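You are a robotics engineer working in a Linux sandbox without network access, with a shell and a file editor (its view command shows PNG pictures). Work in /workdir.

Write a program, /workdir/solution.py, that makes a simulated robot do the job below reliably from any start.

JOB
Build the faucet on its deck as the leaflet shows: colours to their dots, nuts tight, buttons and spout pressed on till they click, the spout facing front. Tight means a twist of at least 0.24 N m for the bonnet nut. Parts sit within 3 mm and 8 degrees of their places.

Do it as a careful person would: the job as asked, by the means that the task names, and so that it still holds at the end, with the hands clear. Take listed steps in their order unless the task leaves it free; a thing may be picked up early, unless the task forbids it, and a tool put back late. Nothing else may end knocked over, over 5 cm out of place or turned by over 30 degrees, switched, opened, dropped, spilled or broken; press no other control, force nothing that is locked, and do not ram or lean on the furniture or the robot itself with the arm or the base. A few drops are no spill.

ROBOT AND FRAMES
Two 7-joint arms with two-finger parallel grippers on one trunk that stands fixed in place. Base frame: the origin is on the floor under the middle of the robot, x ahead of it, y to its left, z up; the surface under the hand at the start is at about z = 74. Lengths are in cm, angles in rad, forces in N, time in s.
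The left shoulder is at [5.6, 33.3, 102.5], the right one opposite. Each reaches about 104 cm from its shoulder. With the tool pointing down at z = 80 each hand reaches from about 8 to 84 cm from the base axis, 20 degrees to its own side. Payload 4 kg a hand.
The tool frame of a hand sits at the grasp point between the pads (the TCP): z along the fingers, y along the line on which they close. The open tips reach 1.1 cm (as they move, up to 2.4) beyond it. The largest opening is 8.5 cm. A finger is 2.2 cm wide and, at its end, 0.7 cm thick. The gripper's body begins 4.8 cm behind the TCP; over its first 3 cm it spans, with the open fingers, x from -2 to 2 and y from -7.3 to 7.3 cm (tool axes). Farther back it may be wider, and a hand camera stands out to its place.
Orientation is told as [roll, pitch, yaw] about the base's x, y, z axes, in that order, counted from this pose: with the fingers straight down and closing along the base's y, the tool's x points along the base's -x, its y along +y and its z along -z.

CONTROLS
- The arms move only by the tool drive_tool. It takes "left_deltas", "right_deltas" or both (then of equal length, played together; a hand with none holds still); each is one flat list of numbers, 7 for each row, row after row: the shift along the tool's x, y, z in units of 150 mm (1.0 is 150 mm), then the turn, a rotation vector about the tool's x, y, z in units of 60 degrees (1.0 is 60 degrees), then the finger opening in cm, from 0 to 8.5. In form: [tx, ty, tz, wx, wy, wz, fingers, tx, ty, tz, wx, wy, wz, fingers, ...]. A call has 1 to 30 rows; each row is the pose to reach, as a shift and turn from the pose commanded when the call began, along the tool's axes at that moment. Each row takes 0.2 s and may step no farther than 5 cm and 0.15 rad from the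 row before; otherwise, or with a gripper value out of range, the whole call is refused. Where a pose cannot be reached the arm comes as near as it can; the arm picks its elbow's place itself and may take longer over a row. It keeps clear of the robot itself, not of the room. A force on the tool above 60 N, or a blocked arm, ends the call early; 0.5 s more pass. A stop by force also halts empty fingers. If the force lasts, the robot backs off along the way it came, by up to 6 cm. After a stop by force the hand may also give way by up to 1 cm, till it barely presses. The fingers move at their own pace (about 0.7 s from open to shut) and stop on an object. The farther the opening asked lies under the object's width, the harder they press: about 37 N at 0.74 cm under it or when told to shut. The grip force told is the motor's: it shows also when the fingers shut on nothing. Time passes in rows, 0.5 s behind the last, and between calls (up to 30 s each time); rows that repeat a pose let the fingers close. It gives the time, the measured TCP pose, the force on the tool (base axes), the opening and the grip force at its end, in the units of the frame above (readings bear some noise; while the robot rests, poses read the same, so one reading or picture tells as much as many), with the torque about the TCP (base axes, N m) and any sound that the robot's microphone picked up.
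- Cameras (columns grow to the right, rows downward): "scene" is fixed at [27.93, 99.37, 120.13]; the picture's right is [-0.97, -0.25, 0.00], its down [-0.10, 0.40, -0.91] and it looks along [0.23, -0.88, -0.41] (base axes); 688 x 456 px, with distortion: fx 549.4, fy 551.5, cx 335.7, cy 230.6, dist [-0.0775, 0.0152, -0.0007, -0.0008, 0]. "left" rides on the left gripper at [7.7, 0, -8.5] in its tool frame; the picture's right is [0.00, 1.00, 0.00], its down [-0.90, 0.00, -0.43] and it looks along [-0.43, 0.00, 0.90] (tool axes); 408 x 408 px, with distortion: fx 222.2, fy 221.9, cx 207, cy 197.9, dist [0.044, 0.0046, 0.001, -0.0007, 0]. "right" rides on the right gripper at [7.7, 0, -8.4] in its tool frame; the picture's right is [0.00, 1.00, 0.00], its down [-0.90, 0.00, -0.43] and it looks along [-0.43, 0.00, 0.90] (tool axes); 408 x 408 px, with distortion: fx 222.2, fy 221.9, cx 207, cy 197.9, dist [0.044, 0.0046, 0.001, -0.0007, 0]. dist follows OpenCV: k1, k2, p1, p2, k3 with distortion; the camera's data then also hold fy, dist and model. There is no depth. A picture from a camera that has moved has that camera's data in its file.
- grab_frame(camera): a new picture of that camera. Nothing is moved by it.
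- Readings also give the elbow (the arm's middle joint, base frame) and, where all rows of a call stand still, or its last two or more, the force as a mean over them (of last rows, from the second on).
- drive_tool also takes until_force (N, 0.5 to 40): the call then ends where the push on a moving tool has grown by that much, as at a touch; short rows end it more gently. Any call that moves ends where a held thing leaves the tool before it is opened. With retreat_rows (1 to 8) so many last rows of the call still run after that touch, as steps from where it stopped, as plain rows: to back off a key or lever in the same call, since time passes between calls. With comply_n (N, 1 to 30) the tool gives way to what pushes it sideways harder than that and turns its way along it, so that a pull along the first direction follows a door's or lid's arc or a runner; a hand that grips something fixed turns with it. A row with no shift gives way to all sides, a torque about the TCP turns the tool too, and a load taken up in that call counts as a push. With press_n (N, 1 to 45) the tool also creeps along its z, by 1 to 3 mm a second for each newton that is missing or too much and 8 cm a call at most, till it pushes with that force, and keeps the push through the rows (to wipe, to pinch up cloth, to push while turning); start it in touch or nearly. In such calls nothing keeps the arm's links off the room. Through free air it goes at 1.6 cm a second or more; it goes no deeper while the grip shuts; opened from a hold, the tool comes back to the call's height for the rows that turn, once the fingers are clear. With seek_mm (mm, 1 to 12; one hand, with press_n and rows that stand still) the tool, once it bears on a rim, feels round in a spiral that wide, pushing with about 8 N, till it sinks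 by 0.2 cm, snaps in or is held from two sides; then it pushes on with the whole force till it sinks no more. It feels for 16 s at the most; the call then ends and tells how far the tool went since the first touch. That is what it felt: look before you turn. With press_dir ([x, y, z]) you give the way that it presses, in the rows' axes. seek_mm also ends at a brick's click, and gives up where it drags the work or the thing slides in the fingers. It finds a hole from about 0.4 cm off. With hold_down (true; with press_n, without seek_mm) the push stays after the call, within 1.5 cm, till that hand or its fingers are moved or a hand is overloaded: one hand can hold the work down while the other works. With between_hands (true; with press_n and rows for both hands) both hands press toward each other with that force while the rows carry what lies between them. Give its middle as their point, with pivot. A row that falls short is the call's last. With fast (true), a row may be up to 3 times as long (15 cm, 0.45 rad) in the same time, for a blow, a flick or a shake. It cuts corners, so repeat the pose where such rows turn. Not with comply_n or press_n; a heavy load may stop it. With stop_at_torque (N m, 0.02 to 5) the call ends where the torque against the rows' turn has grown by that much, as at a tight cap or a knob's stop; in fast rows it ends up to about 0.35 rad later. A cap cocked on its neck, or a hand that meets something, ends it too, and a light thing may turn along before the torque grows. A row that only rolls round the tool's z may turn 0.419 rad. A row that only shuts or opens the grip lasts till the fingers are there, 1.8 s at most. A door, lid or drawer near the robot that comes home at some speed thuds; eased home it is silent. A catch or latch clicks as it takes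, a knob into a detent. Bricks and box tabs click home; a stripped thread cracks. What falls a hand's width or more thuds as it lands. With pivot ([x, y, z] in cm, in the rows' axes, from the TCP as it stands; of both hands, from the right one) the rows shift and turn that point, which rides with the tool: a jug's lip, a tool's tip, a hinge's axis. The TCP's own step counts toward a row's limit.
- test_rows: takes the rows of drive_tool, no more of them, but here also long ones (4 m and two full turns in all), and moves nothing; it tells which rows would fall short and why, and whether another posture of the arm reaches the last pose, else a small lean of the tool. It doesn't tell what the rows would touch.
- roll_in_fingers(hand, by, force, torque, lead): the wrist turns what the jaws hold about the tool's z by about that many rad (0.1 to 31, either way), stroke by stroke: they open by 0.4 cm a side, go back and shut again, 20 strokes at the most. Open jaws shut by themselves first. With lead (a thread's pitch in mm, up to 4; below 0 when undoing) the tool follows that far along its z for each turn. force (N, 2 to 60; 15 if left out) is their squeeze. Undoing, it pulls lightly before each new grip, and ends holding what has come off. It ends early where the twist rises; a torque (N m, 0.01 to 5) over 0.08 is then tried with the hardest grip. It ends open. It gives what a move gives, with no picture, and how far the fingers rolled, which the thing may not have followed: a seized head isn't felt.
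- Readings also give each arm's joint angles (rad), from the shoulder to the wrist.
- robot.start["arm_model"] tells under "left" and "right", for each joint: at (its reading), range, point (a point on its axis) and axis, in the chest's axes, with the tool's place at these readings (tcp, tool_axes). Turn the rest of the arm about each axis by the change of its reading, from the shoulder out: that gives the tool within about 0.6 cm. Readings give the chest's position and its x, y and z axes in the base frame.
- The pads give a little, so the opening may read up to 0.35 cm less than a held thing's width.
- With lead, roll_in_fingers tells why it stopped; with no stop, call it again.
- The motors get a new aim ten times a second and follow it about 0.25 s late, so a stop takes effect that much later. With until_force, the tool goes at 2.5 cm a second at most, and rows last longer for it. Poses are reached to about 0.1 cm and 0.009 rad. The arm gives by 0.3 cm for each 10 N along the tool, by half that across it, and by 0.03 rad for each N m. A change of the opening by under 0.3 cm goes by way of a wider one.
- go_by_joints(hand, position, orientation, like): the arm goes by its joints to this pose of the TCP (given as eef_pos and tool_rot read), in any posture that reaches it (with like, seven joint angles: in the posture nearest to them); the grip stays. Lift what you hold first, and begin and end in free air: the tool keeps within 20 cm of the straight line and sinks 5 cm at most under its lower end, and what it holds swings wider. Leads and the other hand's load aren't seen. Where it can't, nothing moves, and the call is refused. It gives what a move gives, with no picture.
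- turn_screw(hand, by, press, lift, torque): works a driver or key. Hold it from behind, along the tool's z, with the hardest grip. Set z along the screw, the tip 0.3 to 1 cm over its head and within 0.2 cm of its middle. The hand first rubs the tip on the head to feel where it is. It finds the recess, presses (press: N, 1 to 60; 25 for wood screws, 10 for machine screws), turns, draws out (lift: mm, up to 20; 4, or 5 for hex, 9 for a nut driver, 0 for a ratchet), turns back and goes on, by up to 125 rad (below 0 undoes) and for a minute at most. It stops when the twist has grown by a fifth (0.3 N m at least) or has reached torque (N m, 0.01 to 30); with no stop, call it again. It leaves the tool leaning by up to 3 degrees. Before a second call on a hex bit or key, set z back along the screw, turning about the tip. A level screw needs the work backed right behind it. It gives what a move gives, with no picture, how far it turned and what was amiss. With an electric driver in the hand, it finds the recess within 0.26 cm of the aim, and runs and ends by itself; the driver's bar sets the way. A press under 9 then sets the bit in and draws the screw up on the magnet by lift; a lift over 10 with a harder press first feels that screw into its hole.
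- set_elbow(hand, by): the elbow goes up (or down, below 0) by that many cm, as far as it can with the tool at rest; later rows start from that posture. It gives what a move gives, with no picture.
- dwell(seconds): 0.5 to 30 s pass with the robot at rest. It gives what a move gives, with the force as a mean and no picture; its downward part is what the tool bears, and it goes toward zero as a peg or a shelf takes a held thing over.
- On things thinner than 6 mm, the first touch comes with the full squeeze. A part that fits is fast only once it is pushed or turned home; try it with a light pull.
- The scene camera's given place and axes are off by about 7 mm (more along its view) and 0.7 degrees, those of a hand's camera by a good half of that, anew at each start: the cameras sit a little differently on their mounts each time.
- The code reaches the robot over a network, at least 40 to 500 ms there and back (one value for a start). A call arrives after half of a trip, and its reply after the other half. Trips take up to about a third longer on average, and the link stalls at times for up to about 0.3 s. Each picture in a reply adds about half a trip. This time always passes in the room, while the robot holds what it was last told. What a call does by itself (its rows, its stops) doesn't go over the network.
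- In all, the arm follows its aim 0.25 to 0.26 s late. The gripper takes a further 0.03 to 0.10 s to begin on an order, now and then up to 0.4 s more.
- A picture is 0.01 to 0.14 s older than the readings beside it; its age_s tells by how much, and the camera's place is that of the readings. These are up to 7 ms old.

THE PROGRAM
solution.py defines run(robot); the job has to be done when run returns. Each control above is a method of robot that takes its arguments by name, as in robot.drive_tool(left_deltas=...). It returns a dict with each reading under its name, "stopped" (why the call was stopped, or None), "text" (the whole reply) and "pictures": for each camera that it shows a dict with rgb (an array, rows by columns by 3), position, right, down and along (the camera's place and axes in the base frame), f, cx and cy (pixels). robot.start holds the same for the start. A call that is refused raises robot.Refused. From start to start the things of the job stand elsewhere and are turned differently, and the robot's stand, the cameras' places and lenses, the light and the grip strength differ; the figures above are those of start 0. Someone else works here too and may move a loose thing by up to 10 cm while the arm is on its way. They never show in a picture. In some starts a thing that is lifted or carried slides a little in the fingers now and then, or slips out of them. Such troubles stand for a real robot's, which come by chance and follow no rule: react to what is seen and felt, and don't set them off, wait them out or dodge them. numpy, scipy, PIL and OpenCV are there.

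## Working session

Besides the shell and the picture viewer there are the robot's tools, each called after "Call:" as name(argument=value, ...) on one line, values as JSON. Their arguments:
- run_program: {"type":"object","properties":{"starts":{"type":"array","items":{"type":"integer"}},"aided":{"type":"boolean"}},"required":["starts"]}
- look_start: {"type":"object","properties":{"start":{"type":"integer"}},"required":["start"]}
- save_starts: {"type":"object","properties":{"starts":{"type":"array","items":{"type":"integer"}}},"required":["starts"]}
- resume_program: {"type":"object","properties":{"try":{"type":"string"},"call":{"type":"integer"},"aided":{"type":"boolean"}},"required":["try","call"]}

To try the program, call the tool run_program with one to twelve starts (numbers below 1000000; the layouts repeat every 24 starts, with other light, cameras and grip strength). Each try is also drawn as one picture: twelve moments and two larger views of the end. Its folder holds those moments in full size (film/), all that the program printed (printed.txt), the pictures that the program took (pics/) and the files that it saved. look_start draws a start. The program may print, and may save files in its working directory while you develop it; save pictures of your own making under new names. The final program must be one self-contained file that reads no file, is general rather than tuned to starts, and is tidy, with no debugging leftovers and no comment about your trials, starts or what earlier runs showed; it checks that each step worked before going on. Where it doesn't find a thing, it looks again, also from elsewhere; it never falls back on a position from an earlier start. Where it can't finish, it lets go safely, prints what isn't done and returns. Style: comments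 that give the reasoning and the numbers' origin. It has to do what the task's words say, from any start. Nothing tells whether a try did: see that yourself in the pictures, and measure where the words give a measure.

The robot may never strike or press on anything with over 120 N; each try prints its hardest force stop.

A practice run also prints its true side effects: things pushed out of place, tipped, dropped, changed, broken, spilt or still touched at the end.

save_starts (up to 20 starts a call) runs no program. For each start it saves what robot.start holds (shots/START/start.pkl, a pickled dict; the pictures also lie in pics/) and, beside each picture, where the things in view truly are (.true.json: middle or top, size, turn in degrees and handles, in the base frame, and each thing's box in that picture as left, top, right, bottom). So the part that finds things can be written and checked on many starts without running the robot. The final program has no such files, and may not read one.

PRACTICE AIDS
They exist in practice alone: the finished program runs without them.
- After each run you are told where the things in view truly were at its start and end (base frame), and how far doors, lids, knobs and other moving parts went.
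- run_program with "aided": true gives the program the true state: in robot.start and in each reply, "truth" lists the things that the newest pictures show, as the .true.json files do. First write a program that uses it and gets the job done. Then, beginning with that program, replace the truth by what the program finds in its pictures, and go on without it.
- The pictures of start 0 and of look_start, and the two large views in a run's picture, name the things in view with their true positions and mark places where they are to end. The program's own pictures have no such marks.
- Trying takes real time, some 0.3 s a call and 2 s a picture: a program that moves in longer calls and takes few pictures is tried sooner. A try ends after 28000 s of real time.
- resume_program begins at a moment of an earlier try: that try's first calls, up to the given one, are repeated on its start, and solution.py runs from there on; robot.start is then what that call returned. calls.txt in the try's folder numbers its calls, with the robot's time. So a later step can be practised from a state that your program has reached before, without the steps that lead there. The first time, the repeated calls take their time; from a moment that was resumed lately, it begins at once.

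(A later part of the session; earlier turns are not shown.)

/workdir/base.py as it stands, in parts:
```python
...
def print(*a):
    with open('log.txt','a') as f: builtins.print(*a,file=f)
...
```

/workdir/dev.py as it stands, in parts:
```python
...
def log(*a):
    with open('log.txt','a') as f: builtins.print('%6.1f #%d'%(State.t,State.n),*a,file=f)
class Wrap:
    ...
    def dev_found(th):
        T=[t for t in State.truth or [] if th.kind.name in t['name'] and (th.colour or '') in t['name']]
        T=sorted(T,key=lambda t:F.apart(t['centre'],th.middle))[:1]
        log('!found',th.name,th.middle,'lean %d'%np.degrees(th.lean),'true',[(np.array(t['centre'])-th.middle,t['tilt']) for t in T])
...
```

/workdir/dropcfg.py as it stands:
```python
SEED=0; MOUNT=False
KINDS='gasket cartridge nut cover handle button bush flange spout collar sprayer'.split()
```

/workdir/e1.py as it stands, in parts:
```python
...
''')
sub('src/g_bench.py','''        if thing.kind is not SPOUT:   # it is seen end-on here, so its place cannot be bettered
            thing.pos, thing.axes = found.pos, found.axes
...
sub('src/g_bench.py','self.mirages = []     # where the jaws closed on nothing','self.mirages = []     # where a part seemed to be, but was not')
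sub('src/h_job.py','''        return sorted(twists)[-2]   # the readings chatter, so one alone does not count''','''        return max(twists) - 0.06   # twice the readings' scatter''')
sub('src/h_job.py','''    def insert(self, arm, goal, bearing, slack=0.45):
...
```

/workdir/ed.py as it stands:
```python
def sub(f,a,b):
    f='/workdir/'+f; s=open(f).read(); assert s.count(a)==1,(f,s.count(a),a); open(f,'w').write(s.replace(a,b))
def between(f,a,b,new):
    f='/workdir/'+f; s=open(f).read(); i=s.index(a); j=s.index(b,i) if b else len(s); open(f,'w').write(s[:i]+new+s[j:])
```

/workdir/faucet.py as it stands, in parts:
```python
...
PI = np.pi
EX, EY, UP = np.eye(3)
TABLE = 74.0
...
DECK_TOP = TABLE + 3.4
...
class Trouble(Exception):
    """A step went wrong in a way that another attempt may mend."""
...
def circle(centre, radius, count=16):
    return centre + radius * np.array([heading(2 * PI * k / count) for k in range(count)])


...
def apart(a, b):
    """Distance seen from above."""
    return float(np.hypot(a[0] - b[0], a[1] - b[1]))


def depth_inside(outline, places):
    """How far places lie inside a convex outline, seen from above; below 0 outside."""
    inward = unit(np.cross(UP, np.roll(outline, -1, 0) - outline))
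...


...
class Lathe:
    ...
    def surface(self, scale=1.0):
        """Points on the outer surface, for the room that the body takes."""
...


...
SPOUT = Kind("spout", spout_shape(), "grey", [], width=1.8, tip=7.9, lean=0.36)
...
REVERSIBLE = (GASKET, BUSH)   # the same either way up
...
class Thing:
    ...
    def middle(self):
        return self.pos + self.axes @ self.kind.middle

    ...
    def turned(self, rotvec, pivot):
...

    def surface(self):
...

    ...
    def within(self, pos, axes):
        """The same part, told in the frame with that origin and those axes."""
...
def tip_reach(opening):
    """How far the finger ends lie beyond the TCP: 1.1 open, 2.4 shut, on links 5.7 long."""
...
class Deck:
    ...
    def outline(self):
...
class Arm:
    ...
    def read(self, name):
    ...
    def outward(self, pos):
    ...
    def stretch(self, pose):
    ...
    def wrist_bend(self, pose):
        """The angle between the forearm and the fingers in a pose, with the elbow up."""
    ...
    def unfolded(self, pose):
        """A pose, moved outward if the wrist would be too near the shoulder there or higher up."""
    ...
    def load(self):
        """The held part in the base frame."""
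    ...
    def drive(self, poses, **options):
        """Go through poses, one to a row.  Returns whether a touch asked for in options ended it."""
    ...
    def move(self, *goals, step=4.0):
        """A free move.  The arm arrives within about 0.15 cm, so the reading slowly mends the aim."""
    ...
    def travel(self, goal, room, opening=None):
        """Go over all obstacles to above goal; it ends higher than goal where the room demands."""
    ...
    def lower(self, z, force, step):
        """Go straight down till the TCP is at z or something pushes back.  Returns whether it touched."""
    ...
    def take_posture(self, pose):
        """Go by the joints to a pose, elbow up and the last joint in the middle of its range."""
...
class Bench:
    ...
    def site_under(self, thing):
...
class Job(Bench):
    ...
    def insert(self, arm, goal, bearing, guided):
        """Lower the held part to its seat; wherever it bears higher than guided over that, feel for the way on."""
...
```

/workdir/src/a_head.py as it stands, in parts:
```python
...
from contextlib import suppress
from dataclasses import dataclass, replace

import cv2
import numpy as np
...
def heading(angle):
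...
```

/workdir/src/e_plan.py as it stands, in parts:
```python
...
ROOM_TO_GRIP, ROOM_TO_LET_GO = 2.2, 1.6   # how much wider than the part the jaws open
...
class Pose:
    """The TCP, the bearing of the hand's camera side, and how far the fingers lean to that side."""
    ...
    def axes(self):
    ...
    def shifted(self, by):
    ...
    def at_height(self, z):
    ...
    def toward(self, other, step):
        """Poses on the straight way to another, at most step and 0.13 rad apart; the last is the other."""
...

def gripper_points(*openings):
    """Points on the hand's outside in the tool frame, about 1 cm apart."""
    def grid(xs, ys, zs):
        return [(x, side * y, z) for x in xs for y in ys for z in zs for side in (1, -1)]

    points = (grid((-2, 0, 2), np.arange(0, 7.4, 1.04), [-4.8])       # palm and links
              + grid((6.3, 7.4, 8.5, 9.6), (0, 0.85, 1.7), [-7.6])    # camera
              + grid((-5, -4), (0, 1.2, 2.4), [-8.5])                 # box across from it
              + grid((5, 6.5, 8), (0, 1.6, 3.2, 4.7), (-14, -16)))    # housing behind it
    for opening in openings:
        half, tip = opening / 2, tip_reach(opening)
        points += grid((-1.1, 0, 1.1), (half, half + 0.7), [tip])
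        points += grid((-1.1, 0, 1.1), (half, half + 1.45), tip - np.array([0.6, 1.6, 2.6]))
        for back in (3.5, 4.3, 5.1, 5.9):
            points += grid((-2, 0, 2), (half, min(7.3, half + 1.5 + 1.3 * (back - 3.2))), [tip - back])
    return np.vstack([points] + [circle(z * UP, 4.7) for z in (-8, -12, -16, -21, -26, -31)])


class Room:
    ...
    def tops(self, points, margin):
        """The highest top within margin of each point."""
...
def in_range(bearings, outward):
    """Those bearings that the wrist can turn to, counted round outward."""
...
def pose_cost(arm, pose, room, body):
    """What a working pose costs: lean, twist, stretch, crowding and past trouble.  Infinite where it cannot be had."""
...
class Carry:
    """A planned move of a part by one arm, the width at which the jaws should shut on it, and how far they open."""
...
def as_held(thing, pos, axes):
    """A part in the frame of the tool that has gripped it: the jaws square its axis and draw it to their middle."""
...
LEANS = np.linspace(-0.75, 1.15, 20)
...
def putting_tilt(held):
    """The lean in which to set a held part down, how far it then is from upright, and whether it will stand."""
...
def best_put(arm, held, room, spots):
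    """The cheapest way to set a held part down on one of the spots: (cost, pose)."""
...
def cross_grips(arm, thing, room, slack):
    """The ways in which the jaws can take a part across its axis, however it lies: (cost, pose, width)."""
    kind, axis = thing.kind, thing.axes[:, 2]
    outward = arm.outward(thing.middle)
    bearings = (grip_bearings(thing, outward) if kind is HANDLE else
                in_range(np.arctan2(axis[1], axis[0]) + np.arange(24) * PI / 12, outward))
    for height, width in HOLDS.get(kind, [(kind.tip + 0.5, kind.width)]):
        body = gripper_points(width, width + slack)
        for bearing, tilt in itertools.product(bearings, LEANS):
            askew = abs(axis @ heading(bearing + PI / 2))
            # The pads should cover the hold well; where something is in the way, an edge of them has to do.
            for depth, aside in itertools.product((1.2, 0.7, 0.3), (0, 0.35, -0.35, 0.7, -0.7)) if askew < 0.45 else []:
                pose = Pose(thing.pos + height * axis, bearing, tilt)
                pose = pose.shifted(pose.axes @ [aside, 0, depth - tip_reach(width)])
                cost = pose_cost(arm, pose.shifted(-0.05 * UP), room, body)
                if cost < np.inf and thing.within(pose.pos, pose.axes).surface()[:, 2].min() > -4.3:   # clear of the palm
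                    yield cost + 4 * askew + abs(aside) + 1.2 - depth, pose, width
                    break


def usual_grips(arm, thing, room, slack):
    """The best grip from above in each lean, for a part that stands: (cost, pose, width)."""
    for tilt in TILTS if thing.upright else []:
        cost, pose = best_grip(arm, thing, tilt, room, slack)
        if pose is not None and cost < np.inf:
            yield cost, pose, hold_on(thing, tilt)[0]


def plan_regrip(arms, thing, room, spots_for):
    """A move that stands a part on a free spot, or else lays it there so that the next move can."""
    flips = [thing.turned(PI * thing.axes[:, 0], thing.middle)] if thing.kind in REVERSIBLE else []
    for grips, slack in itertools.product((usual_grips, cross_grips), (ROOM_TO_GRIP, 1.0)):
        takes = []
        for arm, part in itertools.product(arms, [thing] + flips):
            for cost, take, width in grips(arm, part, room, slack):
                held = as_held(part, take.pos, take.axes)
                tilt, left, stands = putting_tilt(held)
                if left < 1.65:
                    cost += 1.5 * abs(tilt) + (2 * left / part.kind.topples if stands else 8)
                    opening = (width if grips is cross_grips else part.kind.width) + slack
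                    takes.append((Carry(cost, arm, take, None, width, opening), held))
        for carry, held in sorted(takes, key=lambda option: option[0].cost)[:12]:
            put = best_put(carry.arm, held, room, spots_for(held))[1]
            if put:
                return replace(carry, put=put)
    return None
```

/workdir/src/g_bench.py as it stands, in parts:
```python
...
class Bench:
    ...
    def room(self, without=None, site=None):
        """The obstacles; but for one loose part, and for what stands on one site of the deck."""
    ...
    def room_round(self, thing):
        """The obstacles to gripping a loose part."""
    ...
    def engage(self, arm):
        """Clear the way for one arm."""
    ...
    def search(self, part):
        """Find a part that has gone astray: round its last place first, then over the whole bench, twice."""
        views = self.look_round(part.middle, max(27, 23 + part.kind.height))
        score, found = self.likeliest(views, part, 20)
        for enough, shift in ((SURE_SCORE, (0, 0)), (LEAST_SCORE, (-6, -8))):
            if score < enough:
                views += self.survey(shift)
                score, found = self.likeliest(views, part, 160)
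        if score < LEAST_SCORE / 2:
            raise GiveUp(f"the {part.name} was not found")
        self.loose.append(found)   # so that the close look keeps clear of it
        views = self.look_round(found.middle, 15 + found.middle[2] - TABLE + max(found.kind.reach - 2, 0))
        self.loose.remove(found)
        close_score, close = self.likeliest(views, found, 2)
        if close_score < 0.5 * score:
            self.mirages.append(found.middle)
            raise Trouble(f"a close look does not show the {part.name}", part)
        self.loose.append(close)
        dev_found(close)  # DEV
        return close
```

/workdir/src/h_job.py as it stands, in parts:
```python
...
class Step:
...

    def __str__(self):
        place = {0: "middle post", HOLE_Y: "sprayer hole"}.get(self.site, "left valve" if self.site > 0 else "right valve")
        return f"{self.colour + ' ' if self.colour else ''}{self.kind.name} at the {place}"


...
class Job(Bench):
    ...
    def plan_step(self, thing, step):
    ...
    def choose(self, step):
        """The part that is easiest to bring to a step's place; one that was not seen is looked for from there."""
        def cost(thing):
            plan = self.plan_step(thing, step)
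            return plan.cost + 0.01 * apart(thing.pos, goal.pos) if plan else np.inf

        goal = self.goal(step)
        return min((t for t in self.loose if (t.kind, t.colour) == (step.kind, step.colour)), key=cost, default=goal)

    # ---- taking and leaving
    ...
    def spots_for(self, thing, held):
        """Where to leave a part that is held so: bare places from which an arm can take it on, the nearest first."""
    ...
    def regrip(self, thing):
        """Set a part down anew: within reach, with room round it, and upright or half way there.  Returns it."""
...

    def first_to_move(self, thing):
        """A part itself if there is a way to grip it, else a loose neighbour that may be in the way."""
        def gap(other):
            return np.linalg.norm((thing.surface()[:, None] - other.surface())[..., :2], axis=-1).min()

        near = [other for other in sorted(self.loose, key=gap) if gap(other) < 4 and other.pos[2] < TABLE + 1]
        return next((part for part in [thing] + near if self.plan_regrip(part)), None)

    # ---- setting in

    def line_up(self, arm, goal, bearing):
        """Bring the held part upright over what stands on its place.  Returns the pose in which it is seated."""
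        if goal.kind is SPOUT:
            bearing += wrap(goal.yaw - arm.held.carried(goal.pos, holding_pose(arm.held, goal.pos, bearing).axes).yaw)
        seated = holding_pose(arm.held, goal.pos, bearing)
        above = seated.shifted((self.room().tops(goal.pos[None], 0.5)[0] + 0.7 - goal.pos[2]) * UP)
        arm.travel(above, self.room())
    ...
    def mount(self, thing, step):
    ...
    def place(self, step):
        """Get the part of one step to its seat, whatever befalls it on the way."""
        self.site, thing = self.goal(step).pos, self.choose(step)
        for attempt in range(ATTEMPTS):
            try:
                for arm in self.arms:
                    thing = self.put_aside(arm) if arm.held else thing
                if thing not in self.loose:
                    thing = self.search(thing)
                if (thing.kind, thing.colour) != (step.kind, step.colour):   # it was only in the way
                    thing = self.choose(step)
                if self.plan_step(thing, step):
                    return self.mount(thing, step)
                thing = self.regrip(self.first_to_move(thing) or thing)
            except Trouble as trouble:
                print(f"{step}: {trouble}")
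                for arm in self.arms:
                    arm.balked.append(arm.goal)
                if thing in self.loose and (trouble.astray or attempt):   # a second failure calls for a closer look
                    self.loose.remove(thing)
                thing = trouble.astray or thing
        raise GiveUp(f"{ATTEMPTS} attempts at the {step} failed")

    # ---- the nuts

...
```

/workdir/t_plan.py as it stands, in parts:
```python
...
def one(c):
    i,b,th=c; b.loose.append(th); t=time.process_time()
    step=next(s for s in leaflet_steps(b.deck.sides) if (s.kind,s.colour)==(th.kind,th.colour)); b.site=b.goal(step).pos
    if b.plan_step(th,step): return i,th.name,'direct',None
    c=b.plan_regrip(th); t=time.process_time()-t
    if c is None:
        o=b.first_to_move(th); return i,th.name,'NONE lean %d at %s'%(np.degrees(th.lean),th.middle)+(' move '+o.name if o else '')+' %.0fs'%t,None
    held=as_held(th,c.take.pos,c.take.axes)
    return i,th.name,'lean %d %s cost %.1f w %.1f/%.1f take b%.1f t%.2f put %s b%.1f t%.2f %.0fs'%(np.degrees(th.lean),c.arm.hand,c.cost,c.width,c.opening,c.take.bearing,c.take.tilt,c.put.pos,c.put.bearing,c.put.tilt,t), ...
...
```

```bash
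cat /tmp/bash_jobs.1000/0eccd66d23db/stdout /tmp/bash_jobs.1000/0eccd66d23db/stderr; cd /workdir; export OMP_NUM_THREADS=1 OPENBLAS_NUM_THREADS=1; time timeout 560 python3 t_plan.py
```

```text
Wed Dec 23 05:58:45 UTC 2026
0 49 of 64 possible 54
0.2 49 of 64 possible 54
0.3 49 of 64 possible 54
0.5 49 of 64 possible 54
0.8 49 of 64 possible 54
1 gasket         --  0.44 0.02 lean 7 (9, array([ 0.1 , -1.03, -0.3 ])) | rival 0.33 0.02 ('true', []) 13s
2 red cartridge  --  0.08 0.00 lean 166 (81, array([-15.09,  -8.13,  -1.85])) | rival 0.00 0.00 ('true', []) 2s
8 valve cover    --  0.29 0.00 lean 0 (95, array([-0.11, -0.24,  0.15])) | rival 0.22 0.00 ('true', []) 24s
9 blue index but --  0.52 0.40 lean 2 None | rival 0.13 0.00 ('true', []) 4s
10 swivel bush    --  0.42 0.41 lean 90 (0, array([-14.17,   1.07,   1.01])) | rival 0.09 0.00 ('true', []) 3s
11 spout flange   --  0.40 0.27 lean 65 (0, array([-17.69,   1.  ,   2.18])) | rival 0.34 0.01 ('true', '0.34 0.00') 82s
12 spout          --  0.49 0.35 lean 103 None | rival [] ('true', []) 89s
19 valve cover    --  0.31 0.04 lean 102 (26, array([-19.49,   0.21,  -1.39])) | rival 0.31 0.00 ('true', []) 70s
21 red index butt --  0.45 0.03 lean 66 (113, array([-0.11, -0.2 ,  0.43])) | rival 0.41 0.26 ('true', []) 11s
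25 blue index but --  0.39 0.00 lean 84 None | rival 0.00 0.00 ('true', []) 3s
26 spout          --  0.17 0.00 lean 89 None | rival 0.14 0.00 ('true', []) 213s
35 red index butt --  0.80 0.78 lean 0 (90, array([-0.15, -0.17,  0.33])) | rival [] ('true', '0.77 0.77') 4s
39 blue index but --  0.51 0.00 lean 35 None | rival [] ('true', []) 7s
40 spout          --  0.16 0.00 lean 84 None | rival 0.15 0.00 ('true', []) 126s
50 blue index but --  0.59 0.03 lean 0 None | rival 0.30 0.00 ('true', []) 14s
51 spout          --  0.74 0.75 lean 93 None | rival [] ('true', []) 57s
56 bonnet nut     --  0.38 0.01 lean 158 (90, array([  0.12, -13.07,  -0.06])) | rival 0.36 0.00 ('true', []) 52s
60 valve cover    --  0.33 0.00 lean 101 (95, array([-22.06,   2.63,   1.24])) | rival 0.32 0.00 ('true', '0.25 0.00') 105s
61 blue index but --  0.62 0.00 lean 0 None | rival 0.40 0.00 ('true', []) 12s
63 spout flange   --  0.46 0.55 lean 90 (46, array([4.61, 0.41, 0.5 ])) | rival 0.32 0.31 ('true', []) 5s
64 spout          --  0.23 0.00 lean 118 None | rival 0.13 0.00 ('true', []) 23s
67 gasket         --  0.62 0.00 lean 0 (58, array([-2.43, -8.03,  2.34])) | rival 0.44 0.00 ('true', '0.44 0.00') 15s
69 bonnet nut     --  0.85 0.42 lean 0 None | rival 0.11 0.00 ('true', []) 8s
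70 valve cover    --  0.45 0.53 lean 97 (95, array([ 1.21,  1.61, -1.93])) | rival 0.23 0.00 ('true', []) 4s
71 red index butt --  0.77 0.80 lean 0 (90, array([-0.17,  0.05,  0.33])) | rival 0.17 0.00 ('true', '0.70 0.79') 6s
72 blue index but --  0.57 0.04 lean 0 None | rival 0.10 0.00 ('true', []) 8s
74 spout flange   --  0.47 0.00 lean 114 (0, array([-13.52, -14.34,   0.67])) | rival 0.37 0.00 ('true', []) 96s
75 spout          --  0.56 0.49 lean 108 None | rival 0.37 0.41 ('true', []) 37s
0 gasket NONE lean 8 at [65.63 -8.04 74.61] 8s
1 gasket NONE lean 7 at [65.7  -7.07 74.9 ] 8s
3 bonnet nut NONE lean 37 at [59.42 23.33 75.66] 2s
4 valve cover lean 90 left cost 3.2 w 4.5/6.8 take b0.9 t-0.25 put [68.8  18.41 77.3 ] b-1.1 t1.15 1s
5 cross handle lean 16 right cost 2.2 w 3.3/5.5 take b1.5 t0.25 put [ 45.05 -17.98  76.83] b0.4 t-0.03 1s
6 red index button lean 90 left cost 5.4 w 1.9/4.1 take b-2.2 t-0.05 put [68.23 31.04 75.74] b-0.9 t1.15 1s
8 valve cover NONE lean 0 at [66.51 18.44 76.35] 4s
13 sprayer collar lean 179 right cost 12.2 w 4.2/6.4 take b0.1 t-0.35 put [34.91 11.89 76.28] b0.1 t1.15 3s
14 side sprayer lean 86 right cost 3.0 w 3.5/5.7 take b1.7 t-0.45 put [ 65.5  -41.17  83.25] b-1.0 t1.05 1s
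16 gasket NONE lean 0 at [ 61.68 -14.54  77.47] 9s
17 red cartridge NONE lean 101 at [61.06 11.72 75.04] 1s
21 red index button NONE lean 66 at [57.91  9.6  76.87] 1s
22 blue cartridge lean 101 right cost 9.8 w 2.6/4.8 take b1.9 t0.05 put [43.74  1.84 76.41] b0.7 t0.36 1s
28 side sprayer lean 86 left cost 5.1 w 3.5/5.7 take b-1.1 t0.85 put [36.77  8.39 83.98] b-0.7 t-0.65 1s
29 gasket NONE lean 56 at [56.69 -3.53 82.14] 9s
33 valve cover lean 26 left cost 1.4 w 4.5/6.8 take b0.2 t0.05 put [65.54 21.09 77.35] b-0.2 t0.51 2s
36 blue cartridge lean 101 right cost 13.4 w 2.6/4.8 take b1.6 t0.25 put [36.6   8.94 76.54] b0.0 t0.57 1s
42 gasket lean 69 right cost 2.6 w 5.2/7.4 take b0.1 t0.15 put [35.28 14.91 75.14] b0.1 t1.15 4s
46 blue cartridge lean 80 left cost 4.1 w 2.6/4.8 take b0.9 t-0.25 put [40.94  5.15 76.05] b0.7 t1.15 1s
47 bonnet nut lean 0 left cost 0.6 w 3.5/5.8 take b0.2 t0.00 put [44.99 18.   76.6 ] b-0.4 t0.00 1s
48 valve cover lean 93 right cost 5.1 w 4.5/6.8 take b1.6 t-0.15 put [41.95 12.   77.62] b0.0 t1.15 1s
49 cross handle lean 10 right cost 3.2 w 3.3/5.5 take b-0.6 t-0.05 put [41.84 -3.13 76.41] b0.7 t0.13 1s
53 gasket lean 42 right cost 6.0 w 5.2/7.4 take b0.1 t0.35 put [49.88 17.52 75.69] b0.4 t1.08 4s
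54 gasket NONE lean 0 at [67.92 -9.18 77.38] 8s
59 blue cartridge NONE lean 101 at [72.24 -3.77 75.64] 1s
102 red cartridge lean 82 left cost 3.4 w 2.6/4.8 take b-0.6 t-0.25 put [34.92  2.36 76.09] b0.5 t1.15 1s
119 spout NONE lean 93 at [ 52.57 -22.48  75.16] move sprayer collar 3s
128 sprayer collar lean 67 right cost 5.7 w 4.2/6.4 take b2.4 t0.05 put [ 62.65 -27.53  77.27] b1.0 t1.15 1s
137 side sprayer NONE lean 90 at [ 55.2  -18.88  75.05] 2s
150 cross handle lean 0 right cost 3.7 w 3.3/5.5 take b1.2 t0.05 put [42.51 -8.66 76.46] b0.6 t0.05 1s
160 swivel bush lean 0 right cost 3.8 w 2.8/5.0 take b-0.0 t-0.25 put [ 42.51 -29.95  76.91] b0.1 t-0.25 4s
169 spout flange lean 92 left cost 4.5 w 5.2/7.4 take b0.0 t-0.35 put [ 41.3  -11.99  75.33] b-0.0 t1.15 1s
172 spout lean 104 right cost 6.2 w 1.8/4.0 take b1.4 t-0.65 put [ 62.96 -52.91  81.91] b0.6 t1.15 1s
173 spout lean 83 right cost 2.5 w 1.8/4.0 take b0.8 t-0.35 put [ 63.87 -51.05  82.05] b-1.2 t1.11 1s
176 spout lean 83 right cost 2.4 w 1.8/4.0 take b0.2 t-0.35 put [ 63.87 -51.05  84.05] b-1.2 t1.10 1s
181 sprayer collar lean 92 right cost 2.8 w 4.2/6.4 take b1.3 t-0.55 put [ 62.39 -36.67  76.94] b0.8 t1.07 0s
68 cases 32 direct 12 none
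real	1m27.349s
user	2m52.099s
sys	0m0.519s
```

```bash
cd /workdir; cp v/offers_all.pkl v/offers.pkl; python3 t_draw.py 0 1 3 8 16 17 21 29 54 59 22 36
```

```text
(no output)
```

View /workdir/v/a.png

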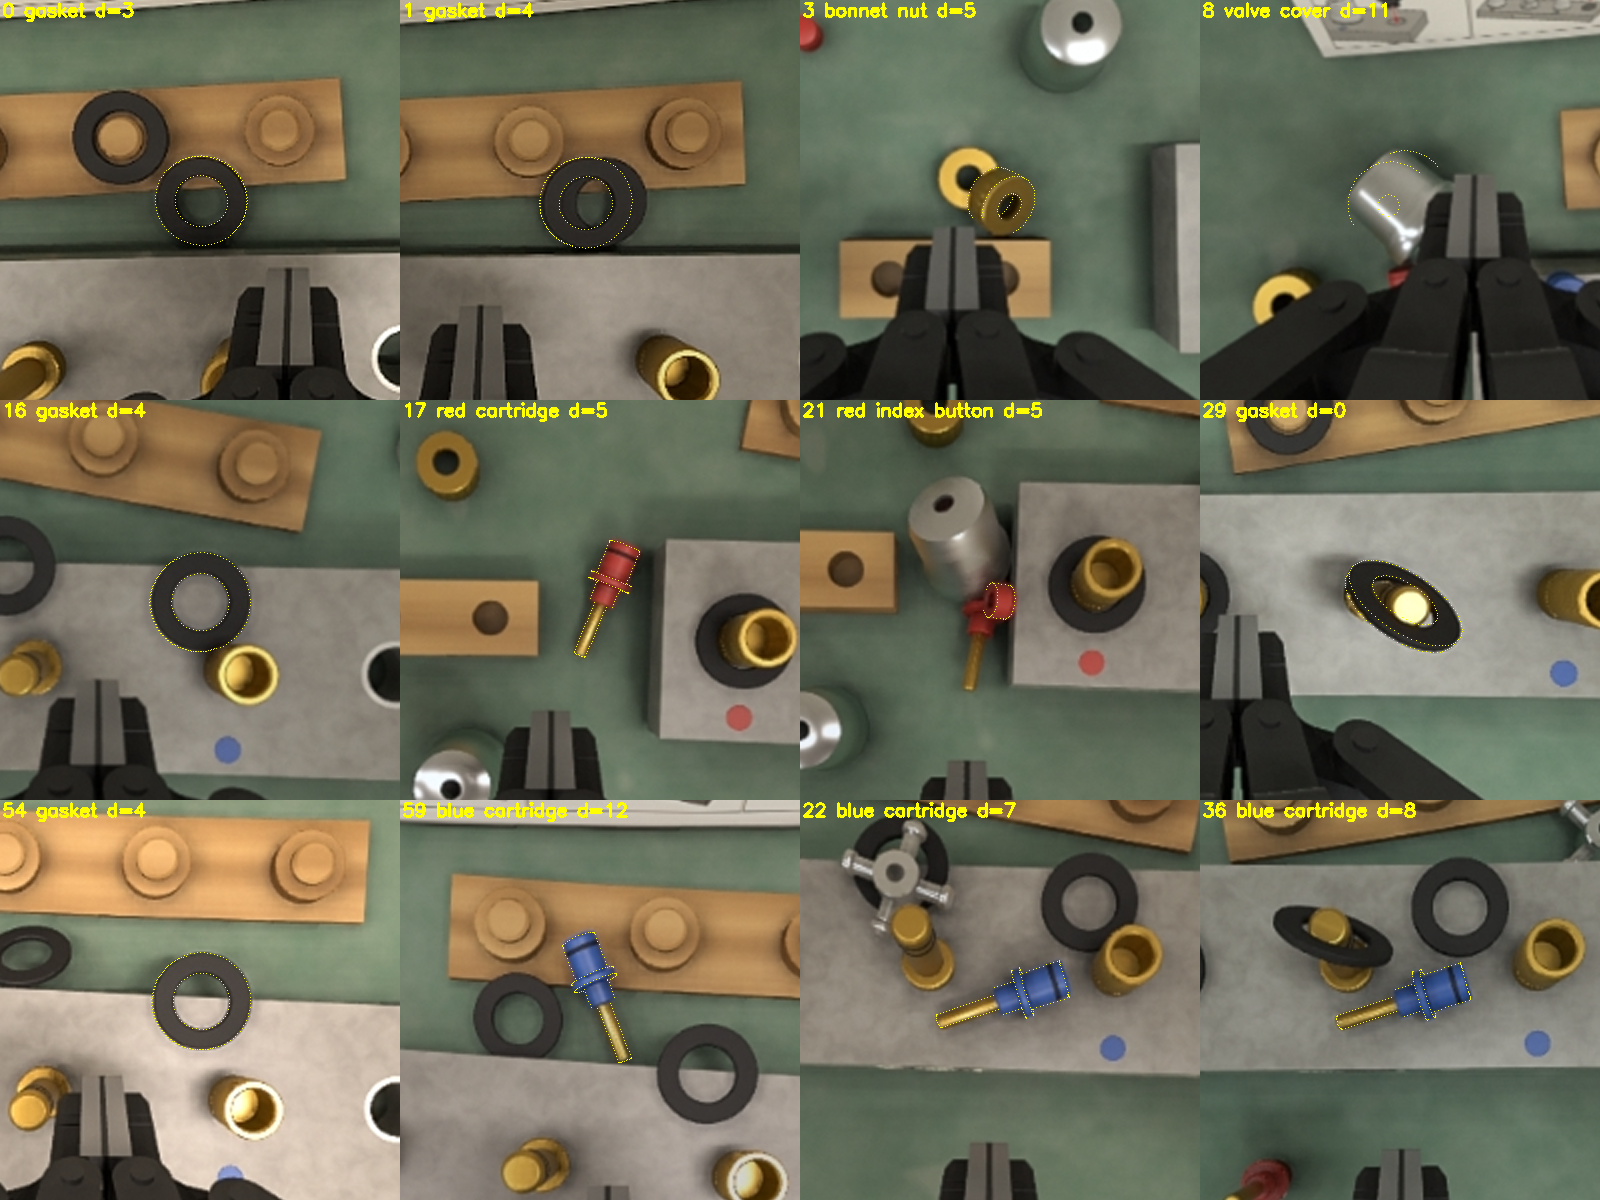

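```bash
cd /workdir; cat > /tmp/e.py <<'E'
from ed import *
f='src/e_plan.py'
sub(f,'itertools.product((1.2, 0.7, 0.3), (0, 0.35, -0.35, 0.7, -0.7))','itertools.product((1.2, 0.7, 0.35, 0.15), (0, 0.35, -0.35, 0.7, -0.7))')
s=open('/workdir/'+f).read()
s+='''

def plan_drag(arms, thing, room):
    """How shut fingers that bear on a part can draw it toward open ground: (arm, first pose, last pose), or None."""
    body, cloud, options = gripper_points(0), thing.surface(), []
    start = np.r_[thing.middle[:2], cloud[:, 2].max()]
    for arm, tilt, way in itertools.product(arms, (0.0, 0.36), circle(0 * UP, 5.0)):
        crowding = np.mean([room.tops(cloud + share * way, 1.5) > cloud[:, 2] for share in (0.3, 0.6, 1.0)])
        for bearing in in_range(np.arctan2(way[1], way[0]) + np.arange(4) * PI / 2, arm.outward(start)):
            first = Pose(start - 0.1 * way, bearing, tilt)
            first = first.shifted(-tip_reach(0) * first.axes[:, 2])
            cost = sum(pose_cost(arm, first.shifted(share * way), room, body) for share in (0, 0.5, 1)) / 3
            options.append((cost + 10 * crowding, arm, first, first.shifted(way)))
    cost, *drag = min(options, key=lambda option: option[0])
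    return drag if cost < np.inf else None
'''
open('/workdir/'+f,'w').write(s)
f='src/h_job.py'
between(f,'    def first_to_move(','    # ---- setting in','''    def in_the_way(self, thing):
        """The loose neighbour that is nearest to a part and can itself be gripped, or None."""
        def gap(other):
            return np.linalg.norm((thing.surface()[:, None] - other.surface())[..., :2], axis=-1).min()

        near = [other for other in sorted(self.loose, key=gap) if other is not thing and gap(other) < 3]
        return next((other for other in near if other.kind is not SPOUT and self.plan_regrip(other)), None)

    def drag(self, thing):
        """Roll or slide a part out of a corner.  It has to be looked for afterwards."""
        plan = plan_drag(self.arms, thing, self.room_round(thing))
        if plan is None:
            raise Trouble(f"the {thing.name} cannot be reached")
        arm, first, last = plan
        note("drag", thing.name, arm.hand, first, last)  # DEV
        self.engage(arm)
        arm.travel(first, self.room(), opening=0)
        self.loose.remove(thing)
        arm.lower(first.pos[2] - 2 * thing.kind.reach, 3, 0.25)
        # The arm gives 0.03 cm for each N, so 0.15 cm lower it bears on the part with 5 N.
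        arm.drive(arm.aim.toward(last.at_height(arm.aim.pos[2] - 0.15), 0.5), until_force=10)
        arm.move(arm.aim.at_height(first.pos[2] + 4), step=1.5)
        arm.balked.append(first)

''')
sub(f,'''                if (thing.kind, thing.colour) != (step.kind, step.colour):   # it was only in the way
                    thing = self.choose(step)
                if self.plan_step(thing, step):
                    return self.mount(thing, step)
                thing = self.regrip(self.first_to_move(thing) or thing)
''','''                if not step.takes(thing):   # it was only in the way
                    thing = self.choose(step)
                if not self.plan_step(thing, step) and not self.plan_regrip(thing):
                    thing = self.in_the_way(thing) or thing
                if step.takes(thing) and self.plan_step(thing, step):
                    return self.mount(thing, step)
                if self.plan_regrip(thing):
                    thing = self.regrip(thing)
                else:
                    self.drag(thing)
''')
sub(f,'''        return min((t for t in self.loose if (t.kind, t.colour) == (step.kind, step.colour)), key=cost, default=goal)
''','''        return min(filter(step.takes, self.loose), key=cost, default=goal)
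''')
sub(f,'''    def __str__(self):
        place =''','''    def takes(self, thing):
        return (thing.kind, thing.colour) == (self.kind, self.colour)

    def __str__(self):
        place =''')
f='src/g_bench.py'
sub(f,'''        self.loose.append(close)
        dev_found(close)  # DEV
        return close
''','''        self.ground(close)
        self.loose.append(close)
        dev_found(close)  # DEV
        return close

    def ground(self, thing):
        """Pictures from above tell a height only to some 0.3 cm; a part that seems to lie in the ground is put on it."""
        for level in (TABLE, DECK_TOP):
            lack = level - thing.surface()[:, 2].min()
            if 0 < lack < 0.6 and (level == TABLE or depth_inside(self.deck.outline(), thing.middle) > -0.5):
                thing.pos = thing.pos + lack * UP
''')
sub('t_plan.py','i,b,th=c; b.loose.append(th);','i,b,th=c; b.ground(th); b.loose.append(th);')
sub('t_plan.py',"o=b.first_to_move(th); return","o=b.in_the_way(th); d=plan_drag(b.arms,th,b.room_round(th)); return")
sub('t_plan.py',"if o else '')+","if o else '')+(' drag %s %s'%(d[1],d[2].pos-d[1].pos) if d else '')+")
E
python3 /tmp/e.py; sh build.sh; export OMP_NUM_THREADS=1 OPENBLAS_NUM_THREADS=1; time python3 t_plan.py 0 1 3 8 16 17 21 29 54 59 119 137
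```

```text
0 gasket NONE lean 8 at [65.63 -8.04 74.61] move gasket drag Pose(pos=array([65.63, -7.54, 77.62]), bearing=np.float64(-1.6653345369377348e-16), tilt=0.0) [ 0. -5.  0.] 11s
1 gasket NONE lean 7 at [65.7  -7.07 74.9 ] drag Pose(pos=array([65.7 , -6.57, 77.84]), bearing=np.float64(-3.885780586188048e-16), tilt=0.0) [ 0. -5.  0.] 11s
3 bonnet nut lean 37 left cost 6.0 w 3.5/5.8 take b0.2 t0.35 put [45.61 17.76 76.91] b-0.4 t-0.14 2s
8 valve cover NONE lean 0 at [66.51 18.44 76.35] 5s
17 red cartridge NONE lean 101 at [61.06 11.72 75.04] drag Pose(pos=array([60.56, 11.72, 79.06]), bearing=np.float64(-1.6653345369377348e-16), tilt=0.0) [5. 0. 0.] 1s
21 red index button NONE lean 66 at [57.91  9.6  76.87] drag Pose(pos=array([57.66,  8.65, 80.13]), bearing=np.float64(0.7853981633974483), tilt=0.36) [-3.54  3.54  0.  ] 2s
29 gasket NONE lean 56 at [56.69 -3.53 82.14] drag Pose(pos=array([57.15, -3.34, 86.82]), bearing=np.float64(0.3926990816987236), tilt=0.0) [-4.62 -1.91  0.  ] 9s
59 blue cartridge NONE lean 101 at [72.24 -3.77 75.64] 1s
119 spout NONE lean 93 at [ 52.57 -22.48  75.25] move sprayer collar drag Pose(pos=array([ 52.76, -22.02,  79.37]), bearing=np.float64(-0.392699081698725), tilt=0.0) [-1.91 -4.62  0.  ] 3s
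137 side sprayer NONE lean 90 at [ 55.2  -18.88  75.05] drag Pose(pos=array([ 55.7 , -18.88,  79.21]), bearing=np.float64(-3.885780586188048e-16), tilt=0.0) [-5.  0.  0.] 2s
12 cases 2 direct 9 none
real	0m26.595s
user	0m51.444s
sys	0m0.202s
```

```bash
cd /workdir; cat > /tmp/d.py <<'E'
import sys; sys.path.insert(0,'/workdir')
from t_plan import *
ims=[]
for i,b,th in C:
    if i in(8,59,29,17,119,0):
        r=b.room_round(th); c=np.round((th.middle[:2]-r.LOW)/r.CELL).astype(int)
        im=cv2.applyColorMap(np.clip((r.widened[0]-74)*24,0,255).astype(np.uint8),cv2.COLORMAP_TURBO)
        for p in th.surface():
            q=np.round((p[:2]-r.LOW)/r.CELL).astype(int); im[q[0],q[1]]=255
        im=cv2.resize(im[c[0]-50:c[0]+50,c[1]-50:c[1]+50][::-1,::-1],None,fx=4,fy=4,interpolation=cv2.INTER_NEAREST); cv2.putText(im,str(i),(2,16),0,0.6,(0,255,255),2); ims.append(im)
        print(i,[(t.name,t.pos) for t in b.loose+b.mounted if apart(t.pos,th.middle)<8], b.site_under(th), b.deck.pos)
cv2.imwrite('v/a.png',np.vstack([np.hstack(ims[:3]),np.hstack(ims[3:])]))
E
python3 /tmp/d.py
```

```text
0 [('gasket', array([69.12, -3.75, 75.4 ]))] None [57.19 -0.31 77.4 ]
8 [] None [57.19 -0.31 77.4 ]
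17 [('gasket', array([58.63,  4.29, 77.4 ]))] None [58.35 -5.9  77.4 ]
29 [] 0 [56.61 -3.42 77.4 ]
59 [] None [63.15 -0.73 77.4 ]
119 [] None [57.5   5.53 77.4 ]
```

View /workdir/v/a.png

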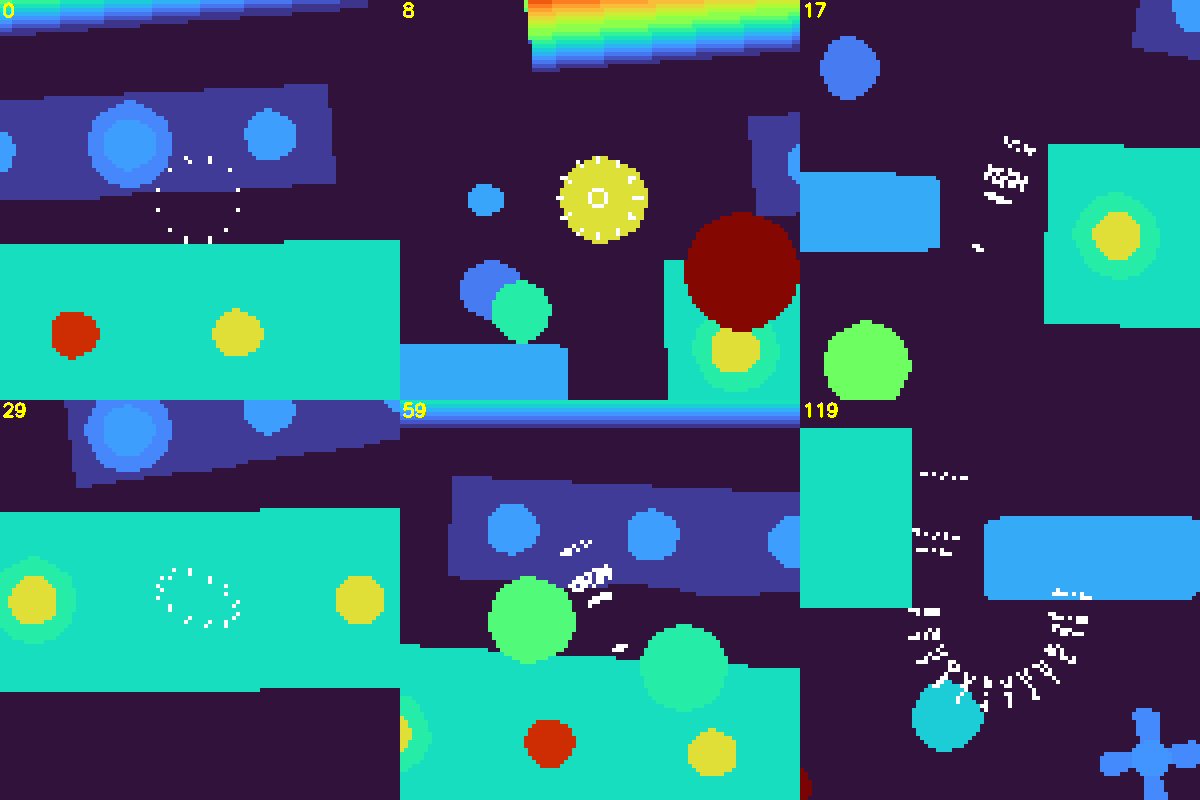

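```bash
cd /workdir; cat > /tmp/e.py <<'E'
from ed import *
f='src/e_plan.py'
between(f,'        for bearing, tilt in itertools.product(bearings, LEANS):','def usual_grips','''        # The pads should cover the hold well; where something is in the way, an edge of them has to do.
        for bearing, tilt, depth in itertools.product(bearings, LEANS, (1.2, 0.6, 0.2)):
            askew = abs(axis @ heading(bearing + PI / 2))
            for aside in (0, 0.35, -0.35, 0.7, -0.7) if askew < 0.45 else []:
                pose = Pose(thing.pos + height * axis, bearing, tilt)
                pose = pose.shifted(pose.axes @ [aside, 0, depth - tip_reach(width)])
                cost = pose_cost(arm, pose.shifted(-0.05 * UP), room, body)
                if cost < np.inf and thing.within(pose.pos, pose.axes).surface()[:, 2].min() > -4.3:   # off the palm
                    yield cost + 4 * askew + abs(aside) + 1.2 - depth, pose, width
                    break


''')
between(f,'def plan_regrip(','def plan_drag','''def putting_cost(held, body):
    """What it costs to set down a part that is held so: lean, a drop, and the risk that it falls or a second move."""
    tilt, left, stands = putting_tilt(held)
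    up = Pose(np.zeros(3), 0, tilt).axes[2]
    drop = max((held.surface() @ up).min() - (body @ up).min(), 0)   # where the hand touches the bench first
    if left > 1.65 or drop > 0.6:
        return np.inf
    return 1.5 * abs(tilt) + 2 * drop + (2 * left / held.kind.topples if stands else 8)


def plan_regrip(arms, thing, room, spots_for):
    """A move that stands a part on a free spot, or else lays it there so that the next move can."""
    flips = [thing.turned(PI * thing.axes[:, 0], thing.middle)] if thing.kind in REVERSIBLE and thing.lean > 1 else []
    for grips, slack in itertools.product((usual_grips, cross_grips), (ROOM_TO_GRIP, 1.0)):
        takes = []
        for arm, part in itertools.product(arms, [thing] + flips):
            for cost, take, width in grips(arm, part, room, slack):
                held = as_held(part, take.pos, take.axes)
                opening = (width if grips is cross_grips else part.kind.width) + slack
                takes.append((Carry(cost + putting_cost(held, gripper_points(width)), arm, take, None, width, opening), held))
        for carry, held in sorted(takes, key=lambda option: option[0].cost)[:12]:
            put = carry.cost < np.inf and best_put(carry.arm, held, room, spots_for(held))[1]
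            if put:
                return replace(carry, put=put)
    return None


''')
sub(f,'''def gripper_points(*openings):''','''@lru_cache(64)
def gripper_points(*openings):''')
sub('src/a_head.py','from dataclasses import dataclass, replace\n','from dataclasses import dataclass, replace\nfrom functools import lru_cache\n')
f='src/h_job.py'
sub(f,'''                if thing in self.loose and (trouble.astray or attempt):   # a second failure calls for a closer look
                    self.loose.remove(thing)
                thing = trouble.astray or thing
''','''                thing = trouble.astray or thing
                if thing in self.loose and (trouble.astray or attempt):   # a second failure calls for a closer look
                    self.loose.remove(thing)
''')
between(f,'    def in_the_way(','    def drag(','''    def neighbours(self, thing):
        """The loose parts within 3 cm of a part, the nearest first."""
        def gap(other):
            return np.linalg.norm((thing.surface()[:, None] - other.surface())[..., :2], axis=-1).min()

        return [other for other in sorted(self.loose, key=gap) if other is not thing and gap(other) < 3]

''')
sub(f,'''        if plan is None:
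            raise Trouble(f"the {thing.name} cannot be reached")
''','''        if plan is None:   # perhaps it has knocked a neighbour away, which then only seems to be in the way
            raise Trouble(f"the {thing.name} cannot be reached", next(iter(self.neighbours(thing)), None))
''')
sub(f,'''                    thing = self.in_the_way(thing) or thing
''','''                    thing = next((other for other in self.neighbours(thing)
                                  if other.kind is not SPOUT and self.plan_regrip(other)), thing)
''')
sub('t_plan.py',"o=b.in_the_way(th);","o=next((o for o in b.neighbours(th) if b.plan_regrip(o)),None);")
E
python3 /tmp/e.py; sh build.sh; export OMP_NUM_THREADS=1 OPENBLAS_NUM_THREADS=1; time python3 t_plan.py | cut -c1-130
```

```text
0 gasket NONE lean 8 at [65.63 -8.04 74.61] move gasket drag Pose(pos=array([65.63, -7.54, 77.62]), bearing=np.float64(-1.66533453
1 gasket NONE lean 7 at [65.7  -7.07 74.9 ] drag Pose(pos=array([65.7 , -6.57, 77.84]), bearing=np.float64(-3.885780586188048e-16)
3 bonnet nut lean 37 left cost 6.0 w 3.5/5.8 take b0.2 t0.35 put [45.6  17.77 76.86] b-0.4 t-0.14 2s
4 valve cover lean 90 left cost 3.2 w 4.5/6.8 take b0.9 t-0.25 put [68.8  18.41 77.3 ] b-1.1 t1.15 1s
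5 cross handle lean 16 right cost 2.3 w 3.3/5.5 take b1.5 t0.25 put [ 45.06 -17.98  76.93] b0.4 t-0.03 1s
6 red index button lean 90 left cost 6.0 w 1.9/4.1 take b-2.2 t-0.05 put [68.17 31.12 75.78] b-0.9 t1.15 1s
8 valve cover NONE lean 0 at [66.51 18.44 76.35] 4s
13 sprayer collar lean 179 right cost 11.9 w 4.2/6.4 take b0.1 t-0.35 put [34.96 11.9  76.64] b0.1 t1.15 2s
14 side sprayer lean 86 right cost 3.0 w 3.5/5.7 take b1.7 t-0.45 put [ 65.5  -41.17  83.25] b-1.0 t1.05 1s
17 red cartridge NONE lean 101 at [61.06 11.72 75.04] drag Pose(pos=array([60.56, 11.72, 79.06]), bearing=np.float64(-1.6653345369
21 red index button NONE lean 66 at [57.91  9.6  76.87] drag Pose(pos=array([57.66,  8.65, 80.13]), bearing=np.float64(0.785398163
22 blue cartridge lean 101 right cost 10.3 w 2.6/4.8 take b1.9 t0.05 put [43.74  1.84 76.41] b0.7 t0.36 1s
28 side sprayer lean 86 left cost 5.2 w 3.5/5.7 take b-1.1 t0.85 put [36.81  8.35 84.06] b-0.7 t-0.65 1s
29 gasket lean 56 right cost 3.0 w 5.2/7.4 take b2.7 t-0.35 put [ 36.36 -11.75  76.27] b0.6 t-0.75 1s
33 valve cover lean 26 left cost 1.4 w 4.5/6.8 take b0.2 t0.05 put [65.54 21.09 77.35] b-0.2 t0.51 2s
36 blue cartridge lean 101 right cost 13.5 w 2.6/4.8 take b1.6 t0.25 put [36.54  8.93 76.62] b0.0 t0.57 1s
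42 gasket lean 69 right cost 3.1 w 5.2/7.4 take b0.1 t0.55 put [36.32 -5.71 76.36] b0.7 t-0.75 1s
46 blue cartridge lean 80 left cost 3.5 w 2.6/4.8 take b0.9 t-0.25 put [40.74  4.99 76.94] b0.7 t1.15 1s
47 bonnet nut lean 0 left cost 0.6 w 3.5/5.8 take b0.2 t0.00 put [44.99 18.   76.6 ] b-0.4 t0.00 1s
48 valve cover lean 93 right cost 5.1 w 4.5/6.8 take b1.6 t-0.15 put [41.95 12.   77.62] b0.0 t1.15 1s
49 cross handle lean 10 right cost 3.3 w 3.3/5.5 take b-0.6 t-0.05 put [41.83 -3.14 76.51] b0.7 t0.13 1s
53 gasket lean 42 right cost 6.2 w 5.2/7.4 take b0.1 t0.15 put [50.08 14.64 75.97] b0.4 t0.88 1s
59 blue cartridge NONE lean 101 at [72.24 -3.77 75.64] 1s
102 red cartridge lean 82 left cost 3.0 w 2.6/4.8 take b-0.6 t-0.35 put [34.63  2.19 77.01] b0.5 t1.10 1s
119 spout NONE lean 93 at [ 52.57 -22.48  75.25] move sprayer collar drag Pose(pos=array([ 52.76, -22.02,  79.37]), bearing=np.flo
128 sprayer collar lean 67 right cost 5.7 w 4.2/6.4 take b2.4 t0.05 put [ 62.65 -27.53  77.27] b1.0 t1.15 1s
137 side sprayer NONE lean 90 at [ 55.2  -18.88  75.05] drag Pose(pos=array([ 55.7 , -18.88,  79.21]), bearing=np.float64(-3.88578
150 cross handle lean 0 right cost 3.5 w 3.3/5.5 take b1.2 t-0.05 put [ 42.39 -14.8   76.51] b0.5 t-0.05 1s
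160 swivel bush lean 0 right cost 3.5 w 2.8/5.0 take b-0.0 t-0.25 put [ 42.44 -29.96  76.62] b0.1 t-0.25 2s
169 spout flange lean 92 left cost 4.0 w 5.2/7.4 take b0.3 t-0.05 put [ 40.58 -11.98  76.43] b-0.0 t1.15 1s
172 spout lean 104 right cost 5.8 w 1.8/4.0 take b1.2 t-0.65 put [ 63.05 -52.85  82.35] b0.6 t1.15 2s
173 spout lean 83 right cost 2.5 w 1.8/4.0 take b0.8 t-0.35 put [ 63.87 -51.05  82.05] b-1.2 t1.11 1s
176 spout lean 83 right cost 2.4 w 1.8/4.0 take b0.2 t-0.35 put [ 63.87 -51.05  84.05] b-1.2 t1.10 1s
181 sprayer collar lean 92 right cost 2.8 w 4.2/6.4 take b1.3 t-0.55 put [ 62.39 -36.67  76.94] b0.8 t1.07 1s
68 cases 34 direct 8 none
real	0m27.839s
user	0m54.299s
sys	0m0.271s
```

```bash
cd /workdir; cat > wrapper_rows.py <<'E'
import sys,os
sys.path.insert(0,'/workdir')
import cv2; cv2.setNumThreads(1)
import dev, faucet as F, numpy as np, pickle
from faucet import *
from dev import log
def go(robot):
    j=Job(robot); R=robot.r
    for a in j.arms: a.take_posture(a.rest)
    for k,(hand,(t,p)) in enumerate(pickle.load(open('/workdir/v/ways.pkl','rb'))):
        a=j.arms[hand=='right']; t,p=Pose(*t),Pose(*p); way=[a.aim]; marks=[]
        for g,n in((t.shifted(8*UP),7),(t,1),(t.shifted(6*UP),1),(p.shifted(6*UP),10),(p,1),(p.shifted(8*UP),1),(a.rest,9)):
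            s=way[-1]; way+=[a.unfolded(Pose(*(x+(i+1)/n*(y-x) for x,y in((s.pos,g.pos),(s.bearing,g.bearing),(s.tilt,g.tilt))))) for i in range(n)]
        rows=[]
        for q in way[1:]: rows+=[*((q.pos-a.aim.pos)@a.aim.axes/15),*(Rotation.from_matrix(a.aim.axes.T@q.axes).as_rotvec()/(PI/3)),4]
        try: r=R.test_rows(**{hand+'_deltas':[float(x) for x in rows]})
        except R.Refused as e: log(k,'refused',e); continue
        if k==0: log(list(r))
        log(k,hand,'take tw%.1f t%.2f s%.0f b%.1f'%(t.bearing-a.outward(t.pos),t.tilt,a.stretch(t),a.wrist_bend(t)),'put tw%.1f t%.2f s%.0f b%.1f'%(p.bearing-a.outward(p.pos),p.tilt,a.stretch(p),a.wrist_bend(p)),r['text'][:400].replace('\n',' | '))
def run(robot): dev.run(robot,go)
E
cp wrapper_rows.py solution.py
```

```text
(no output)
```

Call:
run_program(starts=[0], aided=true)

```text
start 0: the program ran to its end; ended at 21 s after 28 calls; force stops 0; side effects: none; picture: runs/022_start0/film.png
truly, at the start (base frame, cm): faucet display deck middle [54.9, -1.8, 78.7], turned -90.0 degrees; base gasket middle [65.1, 13.9, 75.6], turned -88.0 degrees; base gasket middle [65.4, 5.1, 75.6], turned -88.0 degrees; base gasket middle [65.7, -3.7, 75.6], turned -88.0 degrees; red cartridge middle [38.5, 15.4, 77.6], turned 116.0 degrees; valve cover middle [53.8, 53.8, 76.3], turned -70.0 degrees; cross handle middle [70.5, -25.0, 75.0], turned -90.0 degrees; blue cartridge middle [68.1, 24.3, 77.6], turned -55.0 degrees; valve cover middle [81.7, 30.5, 76.3], turned -52.0 degrees; cross handle middle [76.1, -37.2, 75.0], turned -16.0 degrees; spout flange middle [61.9, -25.5, 74.7], turned -95.0 degrees; swivel bush middle [68.9, -15.9, 75.0], turned 102.0 degrees; sprayer collar middle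 [42.1, -24.9, 75.5], turned -77.0 degrees; side sprayer middle [37.4, -10.2, 79.4], turned -65.0 degrees; bonnet nut middle [66.5, 35.6, 74.8], turned 73.0 degrees; red index button middle [56.9, 41.8, 74.7], turned 90.0 degrees
truly, at the end (base frame, cm): faucet display deck middle [54.9, -1.8, 78.7], turned -90.0 degrees; base gasket middle [65.1, 13.9, 75.6], turned -88.0 degrees; base gasket middle [65.4, 5.1, 75.6], turned -88.0 degrees; base gasket middle [65.7, -3.7, 75.6], turned -88.0 degrees; red cartridge middle [38.5, 15.4, 77.6], turned 116.0 degrees; valve cover middle [53.8, 53.8, 76.3], turned -70.0 degrees; blue cartridge middle [68.1, 24.3, 77.6], turned -55.0 degrees; valve cover middle [81.7, 30.5, 76.3], turned -52.0 degrees; swivel bush middle [68.9, -15.9, 75.0], turned 102.0 degrees; sprayer collar middle [42.1, -24.9, 75.5], turned -77.0 degrees; side sprayer middle [37.4, -10.2, 79.4], turned -65.0 degrees; bonnet nut middle [66.5, 35.6, 74.8], turned 73.0 degrees; red index button middle [56.9, 41.8, 74.7], turned 90.0 degrees; bonnet nut middle [55.7, 21.3, 74.8], turned -90.0 degrees; blue index button middle [74.5, 32.9, 74.7], turned 82.0 degrees; gooseneck spout middle [55.3, -46.6, 82.3], turned -85.0 degrees
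```

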